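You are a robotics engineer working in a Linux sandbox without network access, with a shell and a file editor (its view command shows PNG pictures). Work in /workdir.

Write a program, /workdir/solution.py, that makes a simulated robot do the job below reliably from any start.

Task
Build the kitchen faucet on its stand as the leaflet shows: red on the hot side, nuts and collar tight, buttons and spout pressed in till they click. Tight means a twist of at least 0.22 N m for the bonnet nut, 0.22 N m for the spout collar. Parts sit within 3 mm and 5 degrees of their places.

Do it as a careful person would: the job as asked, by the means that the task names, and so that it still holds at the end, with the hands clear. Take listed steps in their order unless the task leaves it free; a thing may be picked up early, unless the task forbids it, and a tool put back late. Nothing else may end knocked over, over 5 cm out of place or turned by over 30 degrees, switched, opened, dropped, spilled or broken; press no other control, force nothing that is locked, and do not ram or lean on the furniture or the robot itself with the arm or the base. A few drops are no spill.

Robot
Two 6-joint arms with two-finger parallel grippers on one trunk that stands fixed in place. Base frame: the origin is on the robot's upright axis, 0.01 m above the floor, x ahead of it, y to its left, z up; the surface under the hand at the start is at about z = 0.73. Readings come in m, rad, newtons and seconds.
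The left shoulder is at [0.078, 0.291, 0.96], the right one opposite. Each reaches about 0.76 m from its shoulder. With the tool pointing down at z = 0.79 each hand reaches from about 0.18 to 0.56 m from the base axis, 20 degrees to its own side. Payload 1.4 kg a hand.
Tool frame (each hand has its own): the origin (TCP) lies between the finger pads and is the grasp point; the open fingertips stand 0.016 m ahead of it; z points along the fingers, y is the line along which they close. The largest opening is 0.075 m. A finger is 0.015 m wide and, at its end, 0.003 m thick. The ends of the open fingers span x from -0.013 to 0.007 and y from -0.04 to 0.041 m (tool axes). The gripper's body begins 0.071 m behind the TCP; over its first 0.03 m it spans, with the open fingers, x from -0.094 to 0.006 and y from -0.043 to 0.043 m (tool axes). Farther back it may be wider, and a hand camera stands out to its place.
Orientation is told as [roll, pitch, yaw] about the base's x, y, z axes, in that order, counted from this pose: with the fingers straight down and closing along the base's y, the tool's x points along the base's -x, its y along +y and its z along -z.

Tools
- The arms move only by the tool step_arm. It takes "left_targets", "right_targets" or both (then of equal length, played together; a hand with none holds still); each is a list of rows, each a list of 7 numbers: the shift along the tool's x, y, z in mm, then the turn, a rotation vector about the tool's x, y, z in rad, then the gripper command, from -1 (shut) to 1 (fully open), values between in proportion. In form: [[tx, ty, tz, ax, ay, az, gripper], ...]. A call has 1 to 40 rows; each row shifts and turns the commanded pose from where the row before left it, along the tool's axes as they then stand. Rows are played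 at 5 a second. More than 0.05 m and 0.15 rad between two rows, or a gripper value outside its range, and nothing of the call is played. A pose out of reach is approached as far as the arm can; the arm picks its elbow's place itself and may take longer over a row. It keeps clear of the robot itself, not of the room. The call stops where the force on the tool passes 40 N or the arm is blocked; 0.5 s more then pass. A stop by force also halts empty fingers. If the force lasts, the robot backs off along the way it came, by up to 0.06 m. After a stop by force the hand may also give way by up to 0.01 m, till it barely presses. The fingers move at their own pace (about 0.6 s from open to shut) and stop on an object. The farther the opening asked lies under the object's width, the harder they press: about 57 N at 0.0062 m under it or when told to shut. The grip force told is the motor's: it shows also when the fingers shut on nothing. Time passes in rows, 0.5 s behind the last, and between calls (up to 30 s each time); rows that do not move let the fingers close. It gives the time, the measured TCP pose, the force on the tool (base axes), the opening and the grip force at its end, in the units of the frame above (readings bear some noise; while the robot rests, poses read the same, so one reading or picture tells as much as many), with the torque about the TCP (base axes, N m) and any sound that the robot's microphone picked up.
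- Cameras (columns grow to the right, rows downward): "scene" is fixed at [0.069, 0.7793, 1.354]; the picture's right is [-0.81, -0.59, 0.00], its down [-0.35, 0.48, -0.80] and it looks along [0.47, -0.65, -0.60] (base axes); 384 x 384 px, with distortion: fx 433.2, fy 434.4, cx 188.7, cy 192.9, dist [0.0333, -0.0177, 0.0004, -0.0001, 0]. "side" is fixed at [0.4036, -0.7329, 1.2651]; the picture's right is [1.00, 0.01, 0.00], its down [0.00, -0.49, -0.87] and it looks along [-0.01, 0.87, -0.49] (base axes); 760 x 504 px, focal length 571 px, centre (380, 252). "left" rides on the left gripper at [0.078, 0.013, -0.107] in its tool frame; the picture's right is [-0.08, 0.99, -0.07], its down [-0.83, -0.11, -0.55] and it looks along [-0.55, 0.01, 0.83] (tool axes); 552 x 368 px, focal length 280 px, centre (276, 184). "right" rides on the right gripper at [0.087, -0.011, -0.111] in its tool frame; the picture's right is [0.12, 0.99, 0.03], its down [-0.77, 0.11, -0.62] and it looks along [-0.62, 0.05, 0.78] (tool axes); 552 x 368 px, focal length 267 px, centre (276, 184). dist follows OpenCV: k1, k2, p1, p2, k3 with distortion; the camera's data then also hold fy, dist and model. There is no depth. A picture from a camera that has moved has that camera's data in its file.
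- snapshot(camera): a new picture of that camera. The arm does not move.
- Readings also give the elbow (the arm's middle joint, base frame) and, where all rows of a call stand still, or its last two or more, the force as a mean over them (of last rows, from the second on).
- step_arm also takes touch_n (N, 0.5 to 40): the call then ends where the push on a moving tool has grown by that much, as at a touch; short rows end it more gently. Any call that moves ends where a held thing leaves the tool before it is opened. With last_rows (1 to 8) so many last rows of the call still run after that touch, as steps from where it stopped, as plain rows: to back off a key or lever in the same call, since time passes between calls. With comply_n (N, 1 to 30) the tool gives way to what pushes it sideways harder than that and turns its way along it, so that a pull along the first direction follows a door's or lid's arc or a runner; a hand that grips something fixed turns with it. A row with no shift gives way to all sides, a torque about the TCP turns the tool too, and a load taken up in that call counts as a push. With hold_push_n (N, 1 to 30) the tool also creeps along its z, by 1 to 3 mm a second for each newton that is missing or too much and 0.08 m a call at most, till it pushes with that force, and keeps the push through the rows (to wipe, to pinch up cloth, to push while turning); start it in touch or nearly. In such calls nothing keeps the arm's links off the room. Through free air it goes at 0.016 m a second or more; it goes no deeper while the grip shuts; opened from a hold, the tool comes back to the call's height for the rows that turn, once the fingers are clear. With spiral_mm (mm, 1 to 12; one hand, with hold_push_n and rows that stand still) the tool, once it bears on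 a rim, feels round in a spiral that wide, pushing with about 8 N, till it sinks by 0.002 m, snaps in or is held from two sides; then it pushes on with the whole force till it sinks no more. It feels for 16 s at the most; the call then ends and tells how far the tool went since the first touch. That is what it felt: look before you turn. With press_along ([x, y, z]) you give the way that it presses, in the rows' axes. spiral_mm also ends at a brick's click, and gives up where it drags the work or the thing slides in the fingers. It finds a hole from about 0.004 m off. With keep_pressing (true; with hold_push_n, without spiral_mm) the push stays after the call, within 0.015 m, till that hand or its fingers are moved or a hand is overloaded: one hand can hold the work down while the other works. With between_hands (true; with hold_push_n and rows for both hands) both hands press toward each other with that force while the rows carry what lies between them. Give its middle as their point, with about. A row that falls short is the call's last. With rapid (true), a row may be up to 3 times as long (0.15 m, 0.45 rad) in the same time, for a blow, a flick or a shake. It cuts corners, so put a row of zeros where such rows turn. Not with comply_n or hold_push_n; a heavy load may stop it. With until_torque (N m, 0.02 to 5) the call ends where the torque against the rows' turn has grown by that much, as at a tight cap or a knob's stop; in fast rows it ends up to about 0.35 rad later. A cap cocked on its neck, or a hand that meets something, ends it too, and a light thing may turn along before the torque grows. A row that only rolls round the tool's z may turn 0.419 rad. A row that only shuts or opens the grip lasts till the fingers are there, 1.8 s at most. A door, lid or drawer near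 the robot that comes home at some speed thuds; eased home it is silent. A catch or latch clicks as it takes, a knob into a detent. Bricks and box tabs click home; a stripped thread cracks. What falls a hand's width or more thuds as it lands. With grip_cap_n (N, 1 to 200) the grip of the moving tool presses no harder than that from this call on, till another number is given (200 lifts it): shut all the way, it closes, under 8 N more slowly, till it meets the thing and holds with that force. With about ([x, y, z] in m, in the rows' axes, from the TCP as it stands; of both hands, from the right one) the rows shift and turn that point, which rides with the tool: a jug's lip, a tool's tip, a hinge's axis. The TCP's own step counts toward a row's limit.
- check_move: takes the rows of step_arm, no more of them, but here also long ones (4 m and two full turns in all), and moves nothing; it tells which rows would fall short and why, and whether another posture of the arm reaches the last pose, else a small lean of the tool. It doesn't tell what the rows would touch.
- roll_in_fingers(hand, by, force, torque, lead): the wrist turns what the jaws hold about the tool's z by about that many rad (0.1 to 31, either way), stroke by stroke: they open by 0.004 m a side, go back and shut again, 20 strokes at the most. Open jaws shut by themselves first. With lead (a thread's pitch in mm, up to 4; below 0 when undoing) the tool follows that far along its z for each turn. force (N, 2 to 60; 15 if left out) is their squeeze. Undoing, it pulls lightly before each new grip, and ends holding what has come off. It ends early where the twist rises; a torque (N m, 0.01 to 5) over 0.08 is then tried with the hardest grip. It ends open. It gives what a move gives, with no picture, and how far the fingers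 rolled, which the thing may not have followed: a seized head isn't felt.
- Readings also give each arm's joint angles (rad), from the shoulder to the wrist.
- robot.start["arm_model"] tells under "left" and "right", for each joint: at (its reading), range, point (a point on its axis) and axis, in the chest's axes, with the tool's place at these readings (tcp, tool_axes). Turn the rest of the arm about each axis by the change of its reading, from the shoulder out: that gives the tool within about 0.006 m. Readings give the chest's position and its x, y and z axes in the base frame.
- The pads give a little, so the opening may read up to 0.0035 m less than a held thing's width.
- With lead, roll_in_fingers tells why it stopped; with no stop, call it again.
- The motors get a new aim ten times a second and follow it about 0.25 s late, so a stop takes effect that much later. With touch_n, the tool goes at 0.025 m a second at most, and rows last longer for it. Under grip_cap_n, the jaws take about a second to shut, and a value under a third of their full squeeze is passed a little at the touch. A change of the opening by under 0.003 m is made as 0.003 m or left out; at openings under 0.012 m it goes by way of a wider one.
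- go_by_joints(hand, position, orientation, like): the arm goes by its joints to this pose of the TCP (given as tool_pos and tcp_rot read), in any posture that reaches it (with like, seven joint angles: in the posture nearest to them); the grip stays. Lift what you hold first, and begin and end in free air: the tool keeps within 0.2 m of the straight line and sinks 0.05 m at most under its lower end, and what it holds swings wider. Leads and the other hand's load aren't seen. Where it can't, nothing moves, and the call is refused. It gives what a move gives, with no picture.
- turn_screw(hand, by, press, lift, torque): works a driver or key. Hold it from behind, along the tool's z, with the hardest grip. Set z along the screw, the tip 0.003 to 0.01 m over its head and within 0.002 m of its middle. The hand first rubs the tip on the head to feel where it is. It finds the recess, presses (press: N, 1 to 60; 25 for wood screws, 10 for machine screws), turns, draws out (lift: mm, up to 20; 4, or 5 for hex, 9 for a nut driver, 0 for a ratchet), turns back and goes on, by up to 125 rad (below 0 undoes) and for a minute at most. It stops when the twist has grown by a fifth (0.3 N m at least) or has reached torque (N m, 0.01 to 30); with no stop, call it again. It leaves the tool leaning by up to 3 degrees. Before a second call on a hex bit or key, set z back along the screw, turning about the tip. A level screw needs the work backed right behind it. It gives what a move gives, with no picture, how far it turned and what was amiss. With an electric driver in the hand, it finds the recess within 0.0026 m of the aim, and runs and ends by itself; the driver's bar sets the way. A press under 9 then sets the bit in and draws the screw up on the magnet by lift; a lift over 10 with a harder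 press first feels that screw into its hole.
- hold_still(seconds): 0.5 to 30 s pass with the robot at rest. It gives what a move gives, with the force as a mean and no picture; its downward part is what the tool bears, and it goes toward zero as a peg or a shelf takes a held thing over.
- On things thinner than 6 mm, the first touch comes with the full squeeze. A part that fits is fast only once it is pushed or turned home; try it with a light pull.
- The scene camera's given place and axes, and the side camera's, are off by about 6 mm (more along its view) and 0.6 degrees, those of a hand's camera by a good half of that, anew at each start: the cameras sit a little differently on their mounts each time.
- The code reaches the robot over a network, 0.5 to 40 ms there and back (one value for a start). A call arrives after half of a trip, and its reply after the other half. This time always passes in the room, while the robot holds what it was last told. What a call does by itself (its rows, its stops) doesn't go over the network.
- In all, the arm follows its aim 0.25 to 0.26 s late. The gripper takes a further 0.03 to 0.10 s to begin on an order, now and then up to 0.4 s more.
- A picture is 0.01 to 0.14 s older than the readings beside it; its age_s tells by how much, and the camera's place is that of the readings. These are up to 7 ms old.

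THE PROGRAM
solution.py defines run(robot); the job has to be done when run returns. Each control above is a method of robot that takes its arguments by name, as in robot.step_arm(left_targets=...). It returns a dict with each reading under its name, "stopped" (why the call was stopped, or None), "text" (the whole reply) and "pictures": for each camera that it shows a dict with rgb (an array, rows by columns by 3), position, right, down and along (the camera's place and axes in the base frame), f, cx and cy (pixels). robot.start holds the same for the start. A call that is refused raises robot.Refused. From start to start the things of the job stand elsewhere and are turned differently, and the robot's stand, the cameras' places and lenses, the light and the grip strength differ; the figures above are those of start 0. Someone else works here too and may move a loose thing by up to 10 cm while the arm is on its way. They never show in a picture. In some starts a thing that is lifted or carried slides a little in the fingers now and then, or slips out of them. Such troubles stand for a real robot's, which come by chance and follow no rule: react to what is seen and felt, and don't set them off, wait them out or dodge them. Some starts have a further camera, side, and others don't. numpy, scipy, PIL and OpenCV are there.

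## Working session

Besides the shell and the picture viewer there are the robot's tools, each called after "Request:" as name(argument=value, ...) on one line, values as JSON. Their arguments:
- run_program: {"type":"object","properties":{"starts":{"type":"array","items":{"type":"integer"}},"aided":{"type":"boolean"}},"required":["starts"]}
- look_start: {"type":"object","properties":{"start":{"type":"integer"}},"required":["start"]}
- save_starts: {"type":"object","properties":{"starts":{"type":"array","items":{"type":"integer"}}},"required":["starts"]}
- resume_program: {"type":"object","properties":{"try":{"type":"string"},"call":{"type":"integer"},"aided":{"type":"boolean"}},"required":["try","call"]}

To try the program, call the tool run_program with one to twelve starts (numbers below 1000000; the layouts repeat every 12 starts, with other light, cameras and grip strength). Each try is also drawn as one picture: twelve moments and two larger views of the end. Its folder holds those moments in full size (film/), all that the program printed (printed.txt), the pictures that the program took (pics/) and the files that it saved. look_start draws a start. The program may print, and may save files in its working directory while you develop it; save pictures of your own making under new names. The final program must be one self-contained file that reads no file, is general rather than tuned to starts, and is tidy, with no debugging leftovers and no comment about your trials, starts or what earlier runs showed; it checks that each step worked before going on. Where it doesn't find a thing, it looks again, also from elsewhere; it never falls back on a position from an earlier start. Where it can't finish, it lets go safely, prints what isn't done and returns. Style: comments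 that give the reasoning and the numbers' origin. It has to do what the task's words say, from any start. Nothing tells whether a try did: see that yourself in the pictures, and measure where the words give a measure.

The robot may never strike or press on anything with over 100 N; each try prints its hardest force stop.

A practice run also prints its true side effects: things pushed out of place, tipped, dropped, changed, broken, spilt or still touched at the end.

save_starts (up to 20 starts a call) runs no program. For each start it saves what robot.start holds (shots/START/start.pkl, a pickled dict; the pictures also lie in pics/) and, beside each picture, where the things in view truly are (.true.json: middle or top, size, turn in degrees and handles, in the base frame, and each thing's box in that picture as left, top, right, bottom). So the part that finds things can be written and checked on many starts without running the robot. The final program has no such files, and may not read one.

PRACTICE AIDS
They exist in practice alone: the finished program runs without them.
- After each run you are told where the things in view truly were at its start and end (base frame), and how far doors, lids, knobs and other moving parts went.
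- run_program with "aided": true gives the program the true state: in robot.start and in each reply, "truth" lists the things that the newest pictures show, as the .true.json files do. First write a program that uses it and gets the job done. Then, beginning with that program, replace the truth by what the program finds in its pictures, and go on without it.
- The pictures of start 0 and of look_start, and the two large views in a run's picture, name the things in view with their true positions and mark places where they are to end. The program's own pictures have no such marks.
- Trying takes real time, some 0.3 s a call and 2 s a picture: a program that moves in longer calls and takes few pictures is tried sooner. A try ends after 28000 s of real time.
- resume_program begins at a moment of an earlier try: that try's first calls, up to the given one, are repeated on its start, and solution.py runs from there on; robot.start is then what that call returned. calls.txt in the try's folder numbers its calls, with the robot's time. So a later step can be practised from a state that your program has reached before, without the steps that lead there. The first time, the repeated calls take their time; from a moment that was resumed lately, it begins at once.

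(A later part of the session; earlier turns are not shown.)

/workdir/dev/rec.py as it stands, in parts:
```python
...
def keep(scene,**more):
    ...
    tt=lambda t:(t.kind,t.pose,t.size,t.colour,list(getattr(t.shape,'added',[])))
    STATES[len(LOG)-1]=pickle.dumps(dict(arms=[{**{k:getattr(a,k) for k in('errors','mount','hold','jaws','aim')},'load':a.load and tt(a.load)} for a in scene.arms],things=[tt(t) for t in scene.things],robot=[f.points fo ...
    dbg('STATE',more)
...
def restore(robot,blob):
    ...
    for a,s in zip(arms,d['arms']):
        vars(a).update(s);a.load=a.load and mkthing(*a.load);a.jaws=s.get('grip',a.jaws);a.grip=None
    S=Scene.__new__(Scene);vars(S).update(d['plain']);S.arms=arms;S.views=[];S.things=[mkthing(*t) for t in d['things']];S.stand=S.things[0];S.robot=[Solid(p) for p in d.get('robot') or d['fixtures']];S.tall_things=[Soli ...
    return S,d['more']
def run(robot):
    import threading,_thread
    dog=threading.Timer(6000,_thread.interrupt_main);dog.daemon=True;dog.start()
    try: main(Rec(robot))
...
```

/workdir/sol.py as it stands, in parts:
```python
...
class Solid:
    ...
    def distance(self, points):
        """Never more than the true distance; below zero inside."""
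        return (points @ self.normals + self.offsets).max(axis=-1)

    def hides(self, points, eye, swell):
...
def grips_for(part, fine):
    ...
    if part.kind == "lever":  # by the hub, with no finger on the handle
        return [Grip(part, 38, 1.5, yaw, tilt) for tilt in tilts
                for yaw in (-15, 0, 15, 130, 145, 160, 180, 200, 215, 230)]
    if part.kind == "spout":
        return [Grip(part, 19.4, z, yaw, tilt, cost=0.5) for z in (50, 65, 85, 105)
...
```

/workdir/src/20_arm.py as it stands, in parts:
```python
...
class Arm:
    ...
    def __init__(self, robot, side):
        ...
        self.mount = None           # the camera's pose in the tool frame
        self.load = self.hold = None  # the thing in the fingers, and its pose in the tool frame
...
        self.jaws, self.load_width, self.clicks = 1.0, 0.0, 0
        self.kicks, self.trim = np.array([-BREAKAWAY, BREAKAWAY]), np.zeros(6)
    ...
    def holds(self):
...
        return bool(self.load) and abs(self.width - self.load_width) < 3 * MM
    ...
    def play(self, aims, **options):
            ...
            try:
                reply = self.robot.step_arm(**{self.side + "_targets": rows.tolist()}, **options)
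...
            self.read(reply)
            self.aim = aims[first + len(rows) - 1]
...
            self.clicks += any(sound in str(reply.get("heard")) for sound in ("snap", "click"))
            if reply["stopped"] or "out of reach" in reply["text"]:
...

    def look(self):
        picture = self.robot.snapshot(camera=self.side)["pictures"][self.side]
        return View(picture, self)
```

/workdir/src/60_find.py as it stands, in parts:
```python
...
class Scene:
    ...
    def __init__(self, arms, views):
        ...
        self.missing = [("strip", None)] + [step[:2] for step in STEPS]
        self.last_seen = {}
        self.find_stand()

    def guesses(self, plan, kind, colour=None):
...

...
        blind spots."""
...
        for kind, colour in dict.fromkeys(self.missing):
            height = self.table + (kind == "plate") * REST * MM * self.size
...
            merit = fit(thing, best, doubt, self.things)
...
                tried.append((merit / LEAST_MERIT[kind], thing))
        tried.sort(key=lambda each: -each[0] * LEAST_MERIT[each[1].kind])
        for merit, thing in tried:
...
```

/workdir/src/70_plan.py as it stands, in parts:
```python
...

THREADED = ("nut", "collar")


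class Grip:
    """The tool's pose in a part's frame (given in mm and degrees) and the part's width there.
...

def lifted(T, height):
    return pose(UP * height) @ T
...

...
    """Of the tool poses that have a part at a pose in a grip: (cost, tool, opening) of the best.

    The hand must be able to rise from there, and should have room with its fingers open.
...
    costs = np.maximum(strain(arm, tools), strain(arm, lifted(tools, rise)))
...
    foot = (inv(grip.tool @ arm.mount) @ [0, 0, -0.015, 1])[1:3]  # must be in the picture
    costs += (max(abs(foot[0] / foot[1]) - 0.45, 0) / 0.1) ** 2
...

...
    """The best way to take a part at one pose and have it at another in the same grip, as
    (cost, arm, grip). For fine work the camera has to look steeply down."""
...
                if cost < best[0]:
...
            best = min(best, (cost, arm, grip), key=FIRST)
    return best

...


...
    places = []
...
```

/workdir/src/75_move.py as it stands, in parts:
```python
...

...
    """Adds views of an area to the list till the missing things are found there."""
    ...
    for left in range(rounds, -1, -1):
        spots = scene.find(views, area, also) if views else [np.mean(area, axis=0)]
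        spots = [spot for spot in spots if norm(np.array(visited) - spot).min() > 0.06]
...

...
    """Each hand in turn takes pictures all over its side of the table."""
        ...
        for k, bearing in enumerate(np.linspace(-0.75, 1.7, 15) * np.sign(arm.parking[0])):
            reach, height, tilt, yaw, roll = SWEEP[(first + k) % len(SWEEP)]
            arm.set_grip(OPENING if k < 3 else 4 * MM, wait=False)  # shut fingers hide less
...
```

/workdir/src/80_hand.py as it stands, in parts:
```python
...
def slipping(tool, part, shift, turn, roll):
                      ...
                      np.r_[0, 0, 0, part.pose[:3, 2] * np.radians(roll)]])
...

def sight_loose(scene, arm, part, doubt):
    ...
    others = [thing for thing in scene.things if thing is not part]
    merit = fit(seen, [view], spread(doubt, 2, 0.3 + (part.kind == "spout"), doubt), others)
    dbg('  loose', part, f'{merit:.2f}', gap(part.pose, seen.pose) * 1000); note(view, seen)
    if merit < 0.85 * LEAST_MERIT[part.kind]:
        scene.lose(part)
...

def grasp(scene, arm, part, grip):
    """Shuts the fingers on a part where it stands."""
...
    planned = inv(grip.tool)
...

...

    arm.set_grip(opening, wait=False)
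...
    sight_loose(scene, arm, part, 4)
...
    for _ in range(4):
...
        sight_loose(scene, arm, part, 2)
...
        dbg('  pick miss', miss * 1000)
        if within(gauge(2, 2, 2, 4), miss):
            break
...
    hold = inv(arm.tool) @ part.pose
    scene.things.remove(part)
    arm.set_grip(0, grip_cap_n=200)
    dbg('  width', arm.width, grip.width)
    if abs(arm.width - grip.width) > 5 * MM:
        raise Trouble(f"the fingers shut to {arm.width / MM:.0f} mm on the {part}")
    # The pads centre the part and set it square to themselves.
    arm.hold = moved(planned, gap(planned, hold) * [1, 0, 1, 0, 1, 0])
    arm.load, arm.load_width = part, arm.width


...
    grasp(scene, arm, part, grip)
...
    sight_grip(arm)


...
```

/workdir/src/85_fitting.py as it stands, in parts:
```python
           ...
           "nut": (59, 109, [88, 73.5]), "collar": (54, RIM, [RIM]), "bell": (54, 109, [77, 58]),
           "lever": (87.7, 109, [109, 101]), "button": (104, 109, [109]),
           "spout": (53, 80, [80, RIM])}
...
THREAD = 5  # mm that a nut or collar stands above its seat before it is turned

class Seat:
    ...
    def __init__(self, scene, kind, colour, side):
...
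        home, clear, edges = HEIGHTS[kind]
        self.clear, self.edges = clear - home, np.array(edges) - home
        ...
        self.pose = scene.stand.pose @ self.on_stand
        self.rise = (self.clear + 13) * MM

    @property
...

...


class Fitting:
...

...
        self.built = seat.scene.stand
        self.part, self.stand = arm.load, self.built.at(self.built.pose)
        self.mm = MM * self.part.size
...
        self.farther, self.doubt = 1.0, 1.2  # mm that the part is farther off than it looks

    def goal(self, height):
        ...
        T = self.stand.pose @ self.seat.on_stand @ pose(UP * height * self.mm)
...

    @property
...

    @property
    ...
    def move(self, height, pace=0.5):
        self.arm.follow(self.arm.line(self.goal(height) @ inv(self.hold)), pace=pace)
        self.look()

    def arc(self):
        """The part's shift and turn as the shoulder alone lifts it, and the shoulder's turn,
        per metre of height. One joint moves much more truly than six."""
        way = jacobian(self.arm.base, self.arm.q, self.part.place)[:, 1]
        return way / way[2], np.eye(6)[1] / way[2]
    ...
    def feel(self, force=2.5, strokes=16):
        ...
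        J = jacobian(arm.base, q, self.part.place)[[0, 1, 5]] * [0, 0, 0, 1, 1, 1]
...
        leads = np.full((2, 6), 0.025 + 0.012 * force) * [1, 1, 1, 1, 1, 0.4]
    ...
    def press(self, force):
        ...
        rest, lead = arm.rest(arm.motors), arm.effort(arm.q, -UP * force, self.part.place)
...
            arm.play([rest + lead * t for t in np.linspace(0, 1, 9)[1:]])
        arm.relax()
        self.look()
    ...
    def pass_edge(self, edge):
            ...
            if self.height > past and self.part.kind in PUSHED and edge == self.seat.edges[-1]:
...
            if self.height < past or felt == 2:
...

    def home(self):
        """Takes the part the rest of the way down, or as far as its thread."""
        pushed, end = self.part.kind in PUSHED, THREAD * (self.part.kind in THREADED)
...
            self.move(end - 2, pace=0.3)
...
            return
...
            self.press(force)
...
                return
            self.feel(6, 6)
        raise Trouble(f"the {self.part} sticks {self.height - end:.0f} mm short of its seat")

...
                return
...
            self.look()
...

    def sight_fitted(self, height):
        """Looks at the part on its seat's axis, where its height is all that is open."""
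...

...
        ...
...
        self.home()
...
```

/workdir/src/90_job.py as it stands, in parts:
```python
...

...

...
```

```bash
cd /workdir && cat > /tmp/e.py <<'E'
from ed import *
import re
for f in ('src/20_arm.py','src/75_move.py'):
    s=open(f).read();s=re.sub(r'(self|arm)\.grip\b',r'\1.jaws',s);open(f,'w').write(s)
f='src/20_arm.py'
sub(f,'''        self.load = self.hold = None  # the thing in the fingers, and its pose in the tool frame
''','''        self.load = self.hold = None  # the thing in the fingers, and its pose in the tool frame
        self.grip = None              # the grip in which it was taken
''','''            reply = self.robot.step_arm(**{self.side + "_targets": rows.tolist()}, **options)
''','''            try:
                reply = self.robot.step_arm(**{self.side + "_targets": rows.tolist()}, **options)
            except self.robot.Refused as refusal:
                raise Trouble(str(refusal)) from refusal
''','''        """Whether the load is still in the fingers."""''','''        """Whether the fingers still have the load where they took it."""''')
f='src/70_plan.py'
between(f,'def alike','def lifted','')
sub(f,'def best_turn(scene, arm, part, at, grip, rise):','def best_turn(scene, arm, part, at, grip, rise, exact=True):',
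'''    The hand must be able to rise from there, and should have room with its fingers open."""
    tools = at @ alike(part) @ grip.tool
    costs = np.maximum(strain(arm, tools), strain(arm, lifted(tools, rise)))
''','''    The hand must be able to rise from there, and should have room with its fingers open.
    Unless exact, the part may be turned about its axis."""
    period = PERIODS.get(part.kind) if exact or part.kind == "plate" else None
    turns = wrap(np.arange(0, 2 * np.pi - 0.01, period or np.pi / 12))
    tools = at @ spin(2, turns) @ grip.tool
    costs = np.maximum(strain(arm, tools), strain(arm, lifted(tools, rise)))
    costs += (part.kind == "spout") * turns ** 2
''','''def plan_carry(scene, part, start, goal, rise, fine=True, arms=None):''','''def plan_carry(scene, part, start, goal, rise, fine=True, limit=np.inf):''',
'''For fine work the camera has to look steeply down."""
    best = (np.inf, None, None)''','''For fine work the camera has to look steeply down."""
    best = (limit, None, None)''','for arm in arms or scene.arms:','for arm in scene.arms:',
'''            for at, up, weight in ((goal, rise, 2 if fine else 0.5),
                                   (start, DRAW_OUT.get(part.kind, 0.02), 1)):
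                if cost < best[0]:
                    cost += weight * best_turn(scene, arm, part, at, grip, up)[0]
''','''            for at, up, exact, weight in ((goal, rise, fine, 1 + fine),
                                          (start, draw_out(scene, part), True, 1)):
                if cost < best[0]:
                    cost += weight * best_turn(scene, arm, part, at, grip, up, exact)[0]
''','''THREADED = ("nut", "collar")
DRAW_OUT = {"spout": 0.045}  # m straight up that free it from its block

''','''def draw_out(scene, part):
    """How far straight up a part comes free; the spout stands deep in its block."""
    return 0.045 if part.kind == "spout" and part.place[2] < scene.table + 0.02 else 0.02


def free_places(scene, part, arms, count):
    """Poses on bare wood, best first, where these arms can take a part with ease."""
    if part.kind == "plate":  # too long for that: across two of the valve bodies
        return [scene.stand.pose @ pose(np.array([0, y, RIM]) * MM * part.size) for y in (50, -50)]
    spots = np.c_[scene.bare[:, :2], np.full(len(scene.bare), scene.table)]
    room = np.minimum(scene.bare[:, 2], scene.clearance(spots[:, None] + 0.008 * UP, part, 0.12)) \\
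        - norm(part.shape.skin[:, :2]).max()
    costs = (np.maximum(0.06 - room, 0) / 0.02) ** 2 + 2 * norm(spots - part.place) \\
        + sum(((norm(spots[:, :2] - arm.foot[:2]) - 0.36) / 0.11) ** 4 for arm in arms)
    costs[(room < 0.01) | (scene.clearance(spots[:, None] + 0.12 * UP, far=0.12) < 0.11)] = np.inf
    places = []
    while len(places) < count and np.isfinite(costs.min()):
        places.append(pose(spots[costs.argmin()]))
        costs[norm(spots - spots[costs.argmin()]) < 0.06] = np.inf
    return places
''','''class Grip:''','''THREADED = ("nut", "collar")


class Grip:''')
f='src/80_hand.py'
sub(f,'''    return modes.T @ modes + spread(0.4, 0.4, 0.3, 0.3)''','''    droop = 0.3 + 12 * abs((part.place - tool[:3, 3]) @ y)  # a part held by its end
    return modes.T @ modes + spread(0.4, 1.5 * droop, droop, droop)''',
'spread(doubt, 2, 0.3, doubt)','spread(doubt, 2, 0.3 + (part.kind == "spout"), doubt)','0.75 * LEAST','0.85 * LEAST')
s=open(f).read();s=s[:s.index('def grasp')]+'''def grasp(scene, arm, part, grip):
    """Shuts the fingers on a part where it stands."""
    tool, opening = best_turn(scene, arm, part, part.pose, grip, draw_out(scene, part))[1:]
    planned = inv(grip.tool)
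    part.pose, arm.grip = tool @ planned, grip

    def short_by(distance):
        return grip.backed(part.pose @ grip.tool, distance)

    arm.set_grip(opening, wait=False)
    travel(scene, arm, backed(arm, inverse(arm.base, tool), 0.045))
    sight_loose(scene, arm, part, 4)
    arm.follow(arm.line(short_by(0.025)))
    settle(arm, short_by(0.025), gauge(2.5, 8, 2, 2), 4)
    arm.follow(arm.line(short_by(3 * MM)))
    for _ in range(4):
        settle(arm, short_by(0), gauge(1.5, 1.5, 1.5, 1.5), 5)
        sight_loose(scene, arm, part, 2)
        miss = gap(arm.tool, short_by(0))
        dbg('  pick miss', miss * 1000)
        if within(gauge(2, 2, 2, 4), miss):
            break
    if not within(gauge(5, 5, 5, 10), miss):
        raise Trouble(f"the hand does not get to the {part}")
    hold = inv(arm.tool) @ part.pose
    scene.things.remove(part)
    arm.set_grip(0, grip_cap_n=200)
    dbg('  width', arm.width, grip.width)
    if abs(arm.width - grip.width) > 5 * MM:
        raise Trouble(f"the fingers shut to {arm.width / MM:.0f} mm on the {part}")
    # The pads centre the part and set it square to themselves.
    arm.hold = moved(planned, gap(planned, hold) * [1, 0, 1, 0, 1, 0])
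    arm.load, arm.load_width = part, arm.width


def pick_up(scene, arm, part, grip):
    grasp(scene, arm, part, grip)
    arm.follow(arm.line(lifted(arm.tool, draw_out(scene, part))), pace=0.3)
    sight_grip(arm)


def hover(scene, arm, goal, rise, exact):
    """Carries the load to so far over a pose; returns the tool's pose down there."""
    tool = best_turn(scene, arm, arm.load, goal, arm.grip, rise, exact)[1]
    if tool is not None:
        tool = tool @ inv(arm.grip.tool) @ inv(arm.hold)
    if tool is None or arm.slack(inverse(arm.base, lifted(tool, rise))) < -0.05:
        raise Trouble(f"the {arm.side} hand cannot bring the {arm.load} there")
    travel(scene, arm, inverse(arm.base, lifted(tool, rise)))
    return tool


def set_down(scene, arm, goal):
    """Lowers the load to a place, and 5 mm more, by which the heights may be off."""
    part, tool = arm.load, hover(scene, arm, goal, 0.03, False)
    arm.follow(arm.line(lifted(tool, 10 * MM)), pace=0.5)
    settle(arm, lifted(tool, 10 * MM), gauge(3, 6, 1.5, 1.5), 4)
    arm.follow(arm.line(lifted(arm.tool, tool[2, 3] - arm.tool[2, 3] - 5 * MM)), pace=0.1)
    there = arm.tool @ arm.hold
    part.pose = pose([*there[:2, 3], goal[2, 3]], UP * yaw_of(there))
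    let_go(arm)
    scene.things.append(part)


def backed(arm, q, distance):
    """A posture with the open hand that far back on its way to a grip."""
    if arm.grip and arm.grip.away[2] == -1:
        back = inverse(arm.base, arm.grip.backed(forward(arm.base, q), distance))
        if arm.slack(back) > 0:
            return back
    return raised(arm, q, distance)


def let_go(arm):
    """Opens the fingers and draws them away."""
    arm.load = None
    arm.relax()
    arm.set_grip(arm.width + 0.014)
    arm.follow([backed(arm, arm.q, far) for far in np.linspace(0, 0.04, 5)[1:]], pace=0.5)
''';open(f,'w').write(s)
f='src/85_fitting.py'
sub(f,'''        self.scene, self.kind, self.colour = scene, kind, colour
''','''        self.scene, self.name, self.side = scene, (kind, colour), side
        self.part, self.clicks = None, sum(arm.clicks for arm in scene.arms)
''','''        self.rise = (self.clear + 13) * MM
''','''        self.rise = (self.clear + 13) * MM

    @property
    def clicked(self):
        return sum(arm.clicks for arm in self.scene.arms) > self.clicks

    def bears(self, part):
        return norm((part.place - self.pose[:3, 3])[:2]) < 6 * MM
''','''    def __init__(self, seat, arm, grip):
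        self.seat, self.arm, self.grip = seat, arm, grip
''','''    def __init__(self, seat, arm):
        self.seat, self.arm, self.grip = seat, arm, arm.grip
''','''        self.mm = MM * self.part.size
''','''        self.mm = MM * self.part.size
        self.period = None if self.part.kind == "spout" else PERIODS.get(self.part.kind)
        self.can_push = abs(self.grip.tilt) < 0.65  # else the soft wrist bends away
''','''        turn, period = yaw_of(inv(T) @ self.part.pose), PERIODS.get(self.part.kind)
        return T @ spin(2, turn - wrap(turn, period) if period else turn)
''','''        return T @ spin(2, self.turn - wrap(self.turn, self.period) if self.period else self.turn)

    @property
    def turn(self):
        return yaw_of(inv(self.stand.pose @ self.seat.on_stand) @ self.part.pose)
''','''    def look(self):
''','''    def look(self):
        if not self.arm.holds:
            raise Trouble(f"the {self.part} has slipped")
''','J[2] *= kind in PERIODS','J[2] *= bool(self.period)',
'''        arm.play([rest + lead * t for t in np.linspace(0, 1, 9)[1:]])
        arm.relax()''','''        with suppress(Trouble):  # a stop on force: the look tells how far it got
            arm.play([rest + lead * t for t in np.linspace(0, 1, 9)[1:]])
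        arm.relax()''','self.press(24)','self.press(24 if self.can_push else 6)',
'''        self.look()
        if seat.clear > seat.edges[0]:
            settle(self.arm, self.goal(seat.clear + 8) @ inv(self.hold), gauge(2, 6, 1.5, 3), 3)
''','''        self.look()
        if self.height < seat.edges[-1] - 3:
            return
        if self.height > seat.clear > seat.edges[0]:
            settle(self.arm, self.goal(seat.clear + 8) @ inv(self.hold), gauge(2, 6, 1.5, 3), 3)
''')
between(f,'    def home(self)','    def sight_fitted','''    def home(self):
        """Takes the part the rest of the way down, or as far as its thread."""
        pushed, end = self.part.kind in PUSHED, THREAD * (self.part.kind in THREADED)
        if self.part.kind != "cartridge" and self.height > end + 6:
            self.move(end - 2, pace=0.3)
        if pushed and not self.can_push:
            return
        if self.part.kind == "spout":
            self.swing()
        for force in (30, 38, 42, 46) if pushed else (8, 12, 18, 24):
            self.press(force)
            if self.seat.clicked if self.part.kind in CLICKING else self.height < end + 2.2:
                return
            self.feel(6, 6)
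        raise Trouble(f"the {self.part} sticks {self.height - end:.0f} mm short of its seat")

    def swing(self):
        """Turns the spout to the front, as far as the arm goes."""
        for _ in range(5):
            turns = spin(2, np.linspace(0, -self.turn, 9)[1:])
            q = inverse(self.arm.base, self.goal(self.height) @ turns @ inv(self.hold))
            q = q[np.minimum.accumulate(self.arm.slack(q)) > 0]
            if abs(self.turn) < np.radians(1.5) or not len(q):
                return
            self.arm.follow(q, pace=0.4)
            self.look()
            dbg('SWING', round(np.degrees(self.turn), 1), truth(self.part))

''')
sub(f,'PUSHED = ("cartridge", "button", "spout")\n','PUSHED, CLICKING = ("cartridge", "button", "spout"), ("button", "spout")\n','"button": (103.5,','"button": (104,')
s=open(f).read()+'''
    def finish(self):
        """Fits the part and lets go of it. True if it is then seen to be home."""
        part = self.part
        self.enter()
        self.home()
        if part.kind in THREADED:
            self.tighten()
        let_go(self.arm)
        if part.kind not in PUSHED or self.can_push:
            if self.sight_fitted(0) < 0.8 * LEAST_MERIT[part.kind]:
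                raise Trouble(f"the {part} is not seen on its seat")
            if part.kind in CLICKING or self.height < 3.5:
                if part.kind != "spout" or abs(self.turn) < np.radians(3):
                    return True
        part.pose = self.built.pose @ inv(self.stand.pose) @ self.goal(self.height)
        self.seat.scene.things.append(part)
        return False
''';open(f,'w').write(s)
f='src/60_find.py'
between(f,'    def find(self, views','        tried.sort','''    def find(self, views, area=TABLE_AREA, also=()):
        """Adds the missing things that the views show to the known ones; also holds further
        ways in which one may stand. Returns the places worth another look: near misses, then
        blind spots."""
        plan, groups, tried = Plan(views, *area, self.things), [also] if also else [], []
        for kind, colour in dict.fromkeys(self.missing):
            height = self.table + (kind == "plate") * REST * MM * self.size
            groups += [[Thing(kind, pose([*spot, height], UP * yaw), self.size, colour)
                        for yaw in yaws] for spot, yaws in self.guesses(plan, kind, colour)]
        for group in groups:
            kind, best = group[0].kind, self.best_views(group[0], views, 5)
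            thing = max(group, key=lambda t: merit_of([Sighting(t, v) for v in best[:3]], 2))
            doubt = spread(3 if kind == "cartridge" else 1.5, 0.8, 0.05 + (kind == "spout"), 4)
            merit = fit(thing, best, doubt, self.things)
            if not thing.colour or has_colour(thing, best):
                tried.append((merit / LEAST_MERIT[kind], thing))
''')
sub('src/75_move.py','def seek_out(scene, views, area, rounds):','def seek_out(scene, views, area, rounds, also=()):','scene.find(views, area) if','scene.find(views, area, also) if')
f='src/90_job.py';s=open(f).read();s=s[:s.index('def survey')]+'''def survey(arms):
    """Calibrates the arms and finds the things; each one found improves the calibration."""
    try:
        scene = Scene(arms, sweep(arms, 0))
    except Trouble as trouble:
        print(f"Looking again, since {trouble}.")
        scene = Scene(arms, sweep(arms, 3))
    for _ in range(2):
        scene.find(scene.views)
        scene.adjust()
    scene.find_tall_things()
    seek_out(scene, scene.views, TABLE_AREA, 6)
    scene.things += [Thing("block", t.pose, t.size) for t in scene.things if t.kind == "spout"]
    scene.find_tall_things()
    scene.find_bare_spots()
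    return scene


def locate(seat):
    """The part for a seat. One that got lost is sought where it was last, then everywhere."""
    scene, views = seat.scene, []
    lost = scene.last_seen.get(seat.name)
    if lost and seat.name in scene.missing:
        on_seat = [lost.at(lifted(seat.pose, height * MM) @ spin(2, turn))
                   for height in np.arange(0, seat.edges[0] + 2, 2)
                   for turn in (0, yaw_of(inv(seat.pose) @ lost.pose))]
        seek_out(scene, views, lost.place[:2] + [[-0.18], [0.18]], 3, on_seat)
    if seat.name in scene.missing:
        seek_out(scene, views, TABLE_AREA, 8)
    parts = [thing for thing in scene.things if thing.name == seat.name]
    if not parts:
        raise Trouble(f"the {seat.name[0]} is not to be found")
    return max(parts, key=lambda part: (seat.bears(part),
                                        seat.side * scene.stand.local(part.place)[1]))


AWKWARD = 5  # the cost of a carry from which on it pays to set the part down on the way


def relay(seat, part, cost):
    """Moves a far or cramped part to a place from which it can be fitted at less than that
    cost, by either hand. False if there is none."""
    scene, best = seat.scene, (cost - 1, None)
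    nearest = [min(scene.arms, key=lambda arm: norm(arm.foot - place))
               for place in (part.place, seat.pose[:3, 3])]
    for place in free_places(scene, part, nearest, 3):
        first, arm, grip = plan_carry(scene, part, part.pose, place, 0.03, False, 2 * best[0])
        if arm:
            there = best_turn(scene, arm, part, place, grip, 0.03, False)[1] @ inv(grip.tool)
            second = plan_carry(scene, part, there, seat.pose, seat.rise, limit=best[0])[0]
            dbg('  relay', place[:2, 3] * 1000, arm.side, round(np.degrees(grip.tilt)), round(first, 1), round(second, 1))
            best = min(best, (first / 2 + second, arm, grip, place), key=FIRST)
    if best[1]:
        dbg('RELAY', round(best[0], 1))
        pick_up(scene, best[1], part, best[2])
        set_down(scene, best[1], best[3])
    return bool(best[1])


def take(seat):
    """Gets the seat's part into a hand, on or over the seat. Returns the arm, or nothing if
    the part was only brought nearer."""
    scene, fine = seat.scene, seat.name[0] != "spout"  # the spout is turned once it stands
    for arm in scene.arms:
        if arm.load:
            sight_grip(arm)
            break
    else:
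        part = seat.part = locate(seat)
        rise, fine = (0.01, True) if seat.bears(part) else (seat.rise, fine)
        cost, arm, grip = plan_carry(scene, part, part.pose, seat.pose, rise, fine)
        dbg('PART', part, round(cost, 1), arm and (arm.side, round(np.degrees(grip.tilt))))
        if cost > AWKWARD and fine and not seat.bears(part) and relay(seat, part, cost):
            return None
        if not arm:
            raise Trouble(f"no hand can take the {part} where it is")
        if seat.bears(part):
            grasp(scene, arm, part, grip)
            return arm
        pick_up(scene, arm, part, grip)
    hover(scene, arm, seat.pose, seat.rise, fine)
    return arm


def recover(seat, keep_hold):
    """After a failed step: draws the hands clear and notes if the part's place is unknown.
    A part that is not to be kept in the hand is set down."""
    scene = seat.scene
    for arm in scene.arms:
        if arm.load and arm.width > 2 * MM:
            arm.follow([raised(arm, arm.q, seat.rise * t) for t in (0.25, 0.5, 0.75, 1)], pace=0.4)
            if keep_hold and arm.holds:
                return
            for place in free_places(scene, arm.load, [arm], 1):
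                set_down(scene, arm, place)
        elif norm(arm.q - arm.parking) > 0.2:
            let_go(arm)
    if seat.part and seat.part not in scene.things and scene.last_seen.get(seat.name) is not seat.part:
        scene.lose(seat.part)


def install(seat):
    scene, failures = seat.scene, 0
    for _ in range(12):
        try:
            arm = take(seat)
            if arm and Fitting(seat, arm).finish():
                scene.stand.shape = scene.stand.carrying(seat.part.at(seat.pose)).shape
                return
        except Trouble as trouble:
            failures += 1
            dbg('TROUBLE', trouble)
            with suppress(Trouble):
                recover(seat, keep_hold=failures % 2 or seat.name[0] == "spout")
            if failures == MOST_FAILURES:
                raise
    raise Trouble("it does not go home")


MOST_FAILURES = 8
''';open(f,'w').write(s)
sub('src/75_move.py','def sweep(arms):','def sweep(arms, first):','SWEEP[k % len(SWEEP)]','SWEEP[(first + k) % len(SWEEP)]')
sub('src/60_find.py','''        self.last_seen = {}
''','''        self.last_seen = {}
        self.find_stand()
''')
sub('src/20_arm.py','''            self.aim = aims[first + len(rows) - 1]
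''','''            self.aim = aims[first + len(rows) - 1]
            if self.load and reply["stopped"]:
                self.load.pose = forward(self.base, self.motors + self.offset) @ self.hold
''')
sub('dev/rec.py',"('errors','mount','hold','grip','aim')","('errors','mount','hold','jaws','aim')","a.load=a.load and mkthing(*a.load)","a.load=a.load and mkthing(*a.load);a.jaws=s.get('grip',a.jaws);a.grip=None","last=scene.last_seen,","missing=scene.missing,","S.last_seen=d.get('last',{})","S.last_seen={};S.missing=d.get('missing',[])","Timer(3600","Timer(6000")
E
PYTHONPATH=tools python3 /tmp/e.py; cat > dev/m8.py <<'E'
MOST_FAILURES=3
def main(robot):
    if 'BLOB' in globals(): S,more=restore(robot,BLOB)
    else:
        S=survey([Arm(robot,'left'),Arm(robot,'right')]);more=dict(n=0,hot=S.hot_side())
    hot=more.get('hot',1)
    for n,(kind,colour,y) in list(enumerate(STEPS))[more['n']:]:
        keep(S,n=n,hot=hot);install(Seat(S,kind,colour,y*hot))
    for a in S.arms:travel(S,a,a.parking)
    print('DONE')
E
tools/build.sh dev/m8.py
cat > /tmp/pl.py <<'E'
from dv import *
import time
run=f'008_start{sys.argv[1]}';S,T=pickle.load(open(f'/tmp/d_{run}.pkl','rb'));out=[];t0=time.time()
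sol.dbg=lambda*a:out.append(f'{str(a[1])[-6:]} {a[2]} {a[3] and a[3][0][0]+str(a[3][1])};') if a[0]=='PART' else out.append(f'[{a[2][0]}{a[3]} {a[4]}+{a[5]}]') if a[0]=='  relay' else 0
for t in T:
    if not any(t.name==u.name and norm((t.place-u.place)[:2])<.02 for u in S.things):t.pose[2,3]=S.table;S.things.append(t)
S.missing=[];S.find_tall_things();hot=S.hot_side();S.find_bare_spots()
def pu(S,arm,part,grip):S.things.remove(part);arm.load=part;arm.grip=grip
def sd(S,arm,place):
    p=arm.load;p.pose=best_turn(S,arm,p,place,arm.grip,.03,False)[1]@inv(arm.grip.tool);arm.load=None;S.things.append(p)
sol.pick_up=pu;sol.set_down=sd;sol.hover=lambda*a:0;sol.seek_out=lambda*a:0
for k,c,y in STEPS:
    seat=Seat(S,k,c,y*hot)
    try:
        for _ in range(3):
            arm=take(seat)
            if arm:arm.load=None;break
    except Trouble as e:out.append(str(e))
    S.stand.shape=S.stand.carrying(Thing(k,seat.pose,S.size)).shape
print(run[9:],*out,round(time.time()-t0))
E
tools/lay.sh /tmp/pl.py 2>&1 | tail -30
```

```text
Still running in the background as job /tmp/bash_jobs.1000/0b7f9caae9e2 (pid 1961).
```

```bash
cd /workdir; cat /tmp/bash_jobs.1000/0b7f9caae9e2/stdout /tmp/bash_jobs.1000/0b7f9caae9e2/stderr; ps aux | grep pl.py | grep -v grep | awk '{print $3,$10,$12,$13,$14}'
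```

```text
0 plate 16.9 l-15; [l35 2.6+12.6] [l35 2.5+12.7] plate 12.6 l0; [l-5 0.2+11.6] [l10 0.3+11.6] tridge 2.1 l0; tridge 3.0 l15; nut 1.0 l10; nut 1.9 l20; collar 0.5 l10; bell 7.1 l35; [r25 0.0+0.4] [r25 0.0+0.4] [r30 0.1+0.4] bell 0.4 l0; bell 3.5 r30; lever 0.2 l10; lever 6.8 l20; [l15 0.0+1.3] [l15 0.0+1.3] [l15 0.0+1.3] lever 1.3 l-10; button 12.9 l0; [l0 9.6+2.8] [l0 9.6+2.8] [l0 9.6+2.8] button 2.8 l15; button 3.1 l20; spout inf None; no hand can take the spout where it is 258
1 plate 58.5 l45; [l45 21.1+13.1] [l45 21.0+13.3] plate 13.1 l-5; [l5 0.3+12.1] [l25 0.5+12.1] tridge 9.2 l25; [l50 1.3+2.3] [l50 1.3+2.3] [l50 1.3+2.3] tridge 2.3 l10; tridge 3.9 l25; nut 14.1 l40; [l40 4.4+0.9] [l40 4.4+0.9] [l40 4.4+0.9] nut 0.9 l10; nut 3.3 l25; collar 3.6 l25; bell 0.4 l10; bell 1.0 r20; lever 0.1 l10; lever inf None; no hand can take the lever where it is button 5.0 l-10; [l35 0.3+3.0] [l35 0.3+3.0] [l35 0.3+3.0] button 3.0 l15; button 4.2 l25; spout 10.4 r65; 273
3 plate 12.7 l-5; [l-5 0.4+11.7] [l-5 0.3+11.7] tridge 4.3 l25; tridge 2.5 l-5; nut 0.9 l10; nut 1.0 l10; collar 3.6 l25; bell 18.2 l45; [l55 1.2+0.3] [l55 1.2+0.3] [l55 1.1+0.3] bell 0.3 l-5; bell 0.7 l-10; lever 0.4 l-5; lever 0.4 l5; button 3.1 l-10; button 9.6 l-10; [l-10 6.3+2.9] [l-10 6.3+2.9] [l-10 6.3+2.9] button 2.9 l15; spout 232.7 l65; 186
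2 plate 14.5 l-5; [l-10 1.9+12.8] [l-10 1.9+12.7] tridge 2.5 l0; tridge 2.6 l5; nut 0.9 l10; nut 1.1 l10; collar 0.5 l10; bell 0.6 l15; bell 3.2 r30; lever 0.4 l-5; lever inf None; no hand can take the lever where it is button 3.4 l-5; button 3.5 l20; spout 11.1 r65; 206
4 plate 39.8 r40; [r45 8.0+13.0] [r45 8.1+13.2] plate 13.0 l0; [l0 0.3+12.0] [l20 0.5+12.0] tridge 2.4 l10; tridge 3.3 l20; nut 5.1 l30; [l30 1.1+0.9] [l30 1.1+0.9] [l30 1.1+0.9] nut 0.9 l10; nut 2.8 l20; collar 4.4 r30; bell 0.4 l10; bell 0.9 r20; lever 0.4 l5; lever 0.7 r20; button 3.2 l15; button 3.9 l20; spout 7.6 r60; 213
5 plate 31.2 l40; [l45 6.4+12.6] [l45 6.3+12.5] plate 12.5 l-10; [l-5 0.2+11.5] [l-5 0.2+11.5] tridge 2.2 l-5; tridge 2.4 l0; nut 8.0 l30; [l35 2.0+0.9] [l35 2.0+0.9] [l35 2.0+0.9] nut 0.9 l10; nut 1.0 l10; collar 0.5 l10; bell 4.1 l-10; bell 0.4 l10; lever inf None; [r45 1.3+0.6] [l50 1.7+0.2] [r45 1.3+0.5] lever 0.2 l-5; lever 3.5 r30; button 3.2 l15; button 3.4 l20; spout inf None; no hand can take the spout where it is 225
7 plate inf None; no hand can take the plate where it is tridge 2.3 l10; tridge 2.6 l15; nut 0.9 l10; nut 1.1 l15; collar 0.5 l10; bell inf None; [r55 2.1+0.4] [r55 2.4+0.4] [r55 2.1+0.4] bell 0.4 l10; bell 5.8 r35; [r0 0.0+0.7] [r0 0.0+0.7] [r-5 0.0+0.7] bell 0.7 l15; lever inf None; no hand can take the lever where it is lever 2.0 l25; button 2.9 l15; button 11.7 l35; [l35 3.7+2.8] [l35 3.7+2.8] [l35 3.7+2.8] button 2.8 l15; spout inf None; no hand can take the spout where it is 203
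6 plate 21.1 l-20; [l45 4.6+12.8] [l45 4.5+12.9] plate 12.8 l-15; [l-5 0.4+11.8] [l-5 0.3+11.8] tridge 2.9 l15; tridge 2.7 l10; nut 3.7 l-5; nut 1.0 l10; collar 9.0 l35; [l40 3.0+0.5] [l40 3.0+0.5] [l40 3.0+0.5] collar 0.5 l10; bell 6.5 l35; [r35 0.1+0.4] [r35 0.1+0.4] [r35 0.1+0.4] bell 0.4 l5; bell 0.4 l10; lever 7.8 l35; [l40 0.3+0.1] [l40 0.3+0.2] [l40 0.3+0.1] lever 0.1 l5; lever 3.0 r30; button 25.3 l10; [l10 22.3+3.0] [l10 22.3+3.0] [l10 22.3+3.0] button 3.0 l15; button 2.9 l15; spout 6.6 r60; 252
8 plate 12.8 l-5; [l-10 0.4+11.8] [l-10 0.3+11.8] tridge 2.4 l0; tridge 2.4 l-5; nut 4.0 l-10; nut 1.0 l10; collar 0.5 l10; bell 0.3 l0; bell inf None; no hand can take the bell where it is lever 0.3 l-10; lever 2.4 l25; button 8.1 l-5; [l-5 5.2+2.7] [l-5 5.2+2.7] [l-5 5.2+2.7] button 2.7 l15; button 3.9 l25; spout 85.9 l55; 170
9 plate 13.0 l15; [l15 0.3+12.0] [l15 0.3+12.0] tridge 2.5 l-5; tridge 2.6 l0; nut 8.7 l35; [l35 2.2+1.0] [l35 2.2+0.9] [l35 2.2+0.9] nut 0.9 l10; nut 1.1 l10; collar 0.6 l10; bell 1.0 l20; bell inf None; no hand can take the bell where it is lever 0.2 l-5; lever 1.1 l20; button 6.6 l30; [l35 0.2+2.3] [l35 0.2+2.3] [l35 0.2+2.3] button 2.3 l15; button 2.3 l15; spout inf None; no hand can take the spout where it is 223
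10 plate inf None; no hand can take the plate where it is tridge 2.5 l10; tridge 5.0 l25; [l30 0.1+2.8] [l30 0.1+2.8] [l30 0.1+2.9] tridge 2.8 r15; nut 20.9 l45; [l45 5.3+0.9] [l45 5.3+0.9] [l45 5.3+0.9] nut 0.9 l10; nut 1.9 l20; collar 0.6 l15; bell 7.6 l35; [r-5 0.0+0.4] [r5 0.0+0.4] [r20 0.0+0.4] bell 0.4 l10; bell 1.0 r20; lever 0.4 l15; lever 0.5 r15; button inf None; no hand can take the red button where it is button 2.8 l20; spout 2.8 r60; 226
11 plate 45.9 l40; [l45 14.6+12.8] [l45 14.5+12.8] plate 12.8 l-5; [l-5 0.3+11.8] [l-5 0.3+11.8] tridge 2.9 l10; tridge 2.4 l0; nut 1.5 l15; nut 1.0 l10; collar 0.5 l10; bell 0.4 l10; bell 10.4 r40; [r0 0.0+0.4] [r-5 0.0+0.4] [r5 0.0+0.4] bell 0.4 l5; lever 14.3 l40; [l40 0.3+0.2] [l40 0.3+0.3] [l40 0.3+0.2] lever 0.2 l-5; lever 0.2 l-5; button 3.0 l15; button 8.9 l35; [l40 0.2+2.9] [l40 0.2+2.9] [l40 0.2+2.9] button 2.9 l15; spout inf None; no hand can take the spout where it is 217
```

```bash
cd /workdir && grep -n "exact" sol.py | head -12; cat >> tools/dv.py <<'E'
def scene_at(n,step):
    "layout n, planned up to that step (parts taken in y order)"
    import os
    f=f'/tmp/e_{n}.pkl';d=sol.dbg;sol.dbg=lambda*a:0
    if not os.path.exists(f):
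        S,T=pickle.load(open(f'/tmp/d_008_start{n}.pkl','rb'))
        for t in T:
            if not any(t.name==u.name and norm((t.place-u.place)[:2])<.02 for u in S.things):t.pose[2,3]=S.table;S.things.append(t)
        S.missing=[];S.find_tall_things();S.hot_side();S.find_bare_spots();S.views=S.rays=[];pickle.dump(S,open(f,'wb'))
    S=pickle.load(open(f,'rb'));sol.dbg=d
    for a in S.arms:a.jaws=1;a.grip=None
    for t in S.things:t.shape=SHAPES[t.kind]
    for k,c,y in STEPS[:step+1]:
        seat=Seat(S,k,c,y);p=locate(seat)
        if (k,c,y)==STEPS[step]:return S,seat,p
        S.things.remove(p);S.stand.shape=S.stand.carrying(p.at(seat.pose)).shape
E
cat > /tmp/b.py <<'E'
from dv import *
n,step=map(int,sys.argv[1].split(','));S,seat,p=scene_at(n,step)
def pick():
    b=(np.inf,)
    for g in grips_for(p,False):
        for a in S.arms:
            c,T,o=best_turn(S,a,p,p.pose,g,.02)
            if c<b[0]:b=(c,a.side[0],round(np.degrees(g.tilt)),f'b{bend_of(inverse(a.base,T)):.2f}')
    return f'{b[0]:.1f}'+' '.join(map(str,b[1:]))
o=f'{n} {p} r {[int(norm(p.place[:2]-a.foot[:2])*1000) for a in S.arms]} all {pick()}';A=list(S.things)
for t in sorted(A,key=lambda t:t.distance(p.place[None],1)[0])[1:4]:
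    S.things=[u for u in A if u is not t];o+=f' | no {t}({t.distance(p.place[None],1)[0]*1000:.0f}) {pick()}'
S.things=A;S.tall_things=[];o+=f' | no tall {pick()}';S.things=[];print(o,'| none',pick())
E
timeout 550 tools/lay.sh /tmp/b.py 1,9 2,9 7,8 8,7 9,7 7,0 10,0 10,10 6,10 1,0 11,0
```

```text
1398:def best_turn(scene, arm, part, at, grip, rise, exact=True):
1402:    Unless exact, the part may be turned about its axis."""
1403:    period = PERIODS.get(part.kind) if exact or part.kind == "plate" else None
1439:            for at, up, exact, weight in ((goal, rise, fine, 1 + fine),
1442:                    cost += weight * best_turn(scene, arm, part, at, grip, up, exact)[0]
1753:def hover(scene, arm, goal, rise, exact):
1755:    tool = best_turn(scene, arm, arm.load, goal, arm.grip, rise, exact)[1]
2 lever r [769, 659] all inf | no block(97) inf | no spout(122) inf | no stand(191) inf | no tall inf | none inf
1 lever r [746, 618] all inf | no spout(116) 0.3r 50 b0.74 | no stand(125) inf | no block(186) inf | no tall inf | none 0.3r 50 b0.74
8 bell r [687, 911] all inf | no block(39) inf | no spout(58) 0.7l 55 b0.74 | no lever(173) inf | no tall inf | none 0.1l 55 b0.74
9 bell r [721, 623] all inf | no block(64) inf | no spout(90) 0.0r 45 b0.96 | no stand(184) inf | no tall inf | none 0.0r 45 b0.96
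7 lever r [388, 586] all inf | no stand(22) 0.0r 35 b0.99 | no lever(209) inf | no strip(211) inf | no tall inf | none 0.0r 35 b0.99
7 plate r [590, 737] all inf | no stand(69) inf | no blue button(114) inf | no lever(185) inf | no tall inf | none inf
10 plate r [614, 670] all inf | no stand(81) inf | no red button(87) inf | no red cartridge(167) inf | no tall inf | none inf
10 red button r [537, 678] all inf | no stand(12) 0.0l 25 b1.01 | no strip(102) inf | no blue button(207) inf | no tall inf | none 0.0l 25 b1.01
1 plate r [610, 650] all 13.8l 45 b0.38 | no stand(64) 6.2l 45 b0.39 | no lever(167) 13.8l 45 b0.38 | no red cartridge(182) 13.8l 45 b0.38 | no tall 13.8l 45 b0.38 | none 6.2l 45 b0.39
6 red button r [515, 645] all 22.3l 10 b0.42 | no stand(19) 0.0l 20 b0.94 | no strip(240) 22.3l 10 b0.42 | no spout(254) 22.3l 10 b0.42 | no tall 22.3l 10 b0.42 | none 0.0l 20 b0.94
11 plate r [529, 792] all 8.4l 45 b0.39 | no stand(69) 8.4l 45 b0.39 | no red cartridge(96) 8.4l 45 b0.39 | no blue button(133) 8.4l 45 b0.39 | no tall 8.4l 45 b0.39 | none 8.4l 45 b0.39
```

```bash
cd /workdir
cat > /tmp/e.py <<'E'
from ed import *
sub('src/30_shapes.py','''        return (points @ self.normals + self.offsets).max(axis=-1)
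''','''        least = (points @ self.normals + self.offsets).max(axis=-1)
        for *middle, radius in self.holes:
            least = np.maximum(least, radius - norm(points[..., :2] - middle))
        return least
''')
sub('src/70_plan.py','''        return [Grip(part, 38, 1.5, yaw, tilt) for tilt in tilts
                for yaw in (-15, 0, 15, 130, 145, 160, 180, 200, 215, 230)]
''','''        tips = np.vstack([skin_of(corners, MM) for corners in hand_solids(38 * MM)[:2]])
        grips = [Grip(part, 38, 1.5, yaw, tilt) for tilt in tilts for yaw in yaws]
        return [grip for grip in grips
                if part.shape.solids[2].distance(apply(grip.tool, tips)).min() > 3 * fine * MM]
''')
E
PYTHONPATH=tools python3 /tmp/e.py; tools/build.sh
python3 - <<'E'
s=open('/tmp/b.py').read()
s=s[:s.index("o=f'{n} {p} r")]+'''
o=f'{n} {p} {pick()}'
if 'inf' in o or p.kind=='spout':
    sp=[t for t in S.things if t.kind=='spout'][0];P=sp.pose
    for y in (-90,-60,-30,30,60,90):
        sp.pose=P@spin(2,np.radians(y))
        if p is sp:
            c,a,g=plan_carry(S,p,p.pose,seat.pose,seat.rise,False);o+=f' | {y} {c:.1f} {seat.rise} {draw_out(S,p)}'
        else:o+=f' | {y} {pick()}'
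print(o)
'''
open('/tmp/b.py','w').write(s)
E
timeout 550 tools/lay.sh /tmp/b.py 0,12 1,9 2,9 8,7 9,7 7,0 10,0 1,0; sed -n 1398,1445p sol.py
```

```text
1 lever inf | -90 1.3r 50 b0.61 | -60 1.3r 50 b0.61 | -30 4.5r 45 b0.43 | 30 1.3r 50 b0.61 | 60 1.3r 50 b0.61 | 90 1.3r 50 b0.61
2 lever inf | -90 0.0r 50 b0.81 | -60 inf | -30 inf | 30 0.8r 50 b0.64 | 60 0.0r 50 b0.81 | 90 0.0r 50 b0.81
8 bell inf | -90 inf | -60 inf | -30 inf | 30 12.5l 55 b0.40 | 60 11.2l 55 b0.40 | 90 10.7l 55 b0.40
9 bell inf | -90 0.0r 45 b0.96 | -60 0.2r 55 b1.00 | -30 inf | 30 1.7r 55 b0.67 | 60 0.0r 45 b0.89 | 90 0.0r 45 b0.96
7 plate 0.3l 35 b0.71
10 plate 1.9l 25 b0.64
1 plate 0.2r 35 b0.73
    cost = (np.maximum(0.25 - slack, 0) / 0.2) ** 2 + 0.1 * q[..., 5] ** 2 + 0.5 * q[..., 4] ** 2
    cost += (np.maximum(0.8 - bend_of(q), 0) / 0.2) ** 2  # a stretched arm moves coarsely
    return np.where(slack > 0.04, cost, np.inf)


def best_turn(scene, arm, part, at, grip, rise, exact=True):
    """Of the tool poses that have a part at a pose in a grip: (cost, tool, opening) of the best.

    The hand must be able to rise from there, and should have room with its fingers open.
    Unless exact, the part may be turned about its axis."""
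    period = PERIODS.get(part.kind) if exact or part.kind == "plate" else None
    turns = wrap(np.arange(0, 2 * np.pi - 0.01, period or np.pi / 12))
    tools = at @ spin(2, turns) @ grip.tool
    costs = np.maximum(strain(arm, tools), strain(arm, lifted(tools, rise)))
    costs += (part.kind == "spout") * turns ** 2
    foot = (inv(grip.tool @ arm.mount) @ [0, 0, -0.015, 1])[1:3]  # must be in the picture
    costs += (max(abs(foot[0] / foot[1]) - 0.45, 0) / 0.1) ** 2
    best, there = (np.inf, None, None), part.at(at)
    others = [thing for thing in scene.things if thing is not part]
    marks = apply(at, part.shape.edges[::12, :3] * part.size)
    for k in np.argsort(costs):
        for spare, cost in ((20, 0), (12, 0.5), (7, 1.5)):
            if costs[k] + cost >= best[0]:
                break
            opening = min(round(grip.width / MM + spare), 75)
            skin = hand_skin(arm, opening)
            points = apply(tools[k], skin)
            tips, back = points[skin[:, 2] >= -0.045], points[skin[:, 2] < -0.045]
            coming = back + np.array([0, 0.02, 0.04])[:, None, None] * (tools[k, :3, :3] @ grip.away)
            room = min(scene.clearance(tips, part), scene.clearance(coming, part).min() - 4 * MM,
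                       there.distance(back).min() + 3 * MM, back[:, 2].min() - scene.table)
            if room > -1 * MM and there.distance(points).min() > 2 * MM:
                eye = (tools[k] @ arm.mount)[:3, 3]
                hidden = np.any([thing.hides(marks, eye, -MM) for thing in others], axis=0).mean()
                cost += costs[k] + (max(8 * MM - room, 0) / (3 * MM)) ** 2 + 20 * hidden ** 3
                best = min(best, (cost, tools[k], opening * MM), key=FIRST)
    return best


def plan_carry(scene, part, start, goal, rise, fine=True, limit=np.inf):
    """The best way to take a part at one pose and have it at another in the same grip, as
    (cost, arm, grip). For fine work the camera has to look steeply down."""
    best = (limit, None, None)
    for grip in sorted(grips_for(part, fine), key=lambda grip: grip.cost + abs(grip.tilt)):
        for arm in scene.arms:
            cost = grip.cost + (grip.tilt / (0.4 if fine else 1.0)) ** 4
            for at, up, exact, weight in ((goal, rise, fine, 1 + fine),
                                          (start, draw_out(scene, part), True, 1)):
```

```bash
cd /workdir && cat > /tmp/c.py <<'E'
from dv import *
L=getlog('026_start0');V=[getview(L,i)[0] for i in range(1,143) if L[i][0]=='snapshot']
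st=pickle.loads(pickle.load(open('runs/026_start0/states.pkl','rb'))[0]);tb=st['plain']['table'];sp=st['things'][0][1]
P=pose([.591+sp[0,3]-.476,.14+sp[1,3]-.142,tb],UP*np.radians(11))
W=[v for v in V if v.shows(apply(P,[[0,.05,0],[0,-.05,0],[.03,0,0]])).all()];print([v.call for v in W])
W=[W[0],W[len(W)//2],W[-1]]
show([ortho(P,12,60,100,2,[v]) for v in W],3)
v=[v for v in V if v.call>100][0];cv2.imwrite('v/b.png',v.rgb[::-1,::-1,::-1])
E
./py /tmp/c.py
```

```text
[16, 21, 25, 40, 54, 56, 58, 60, 63, 67, 101]
```

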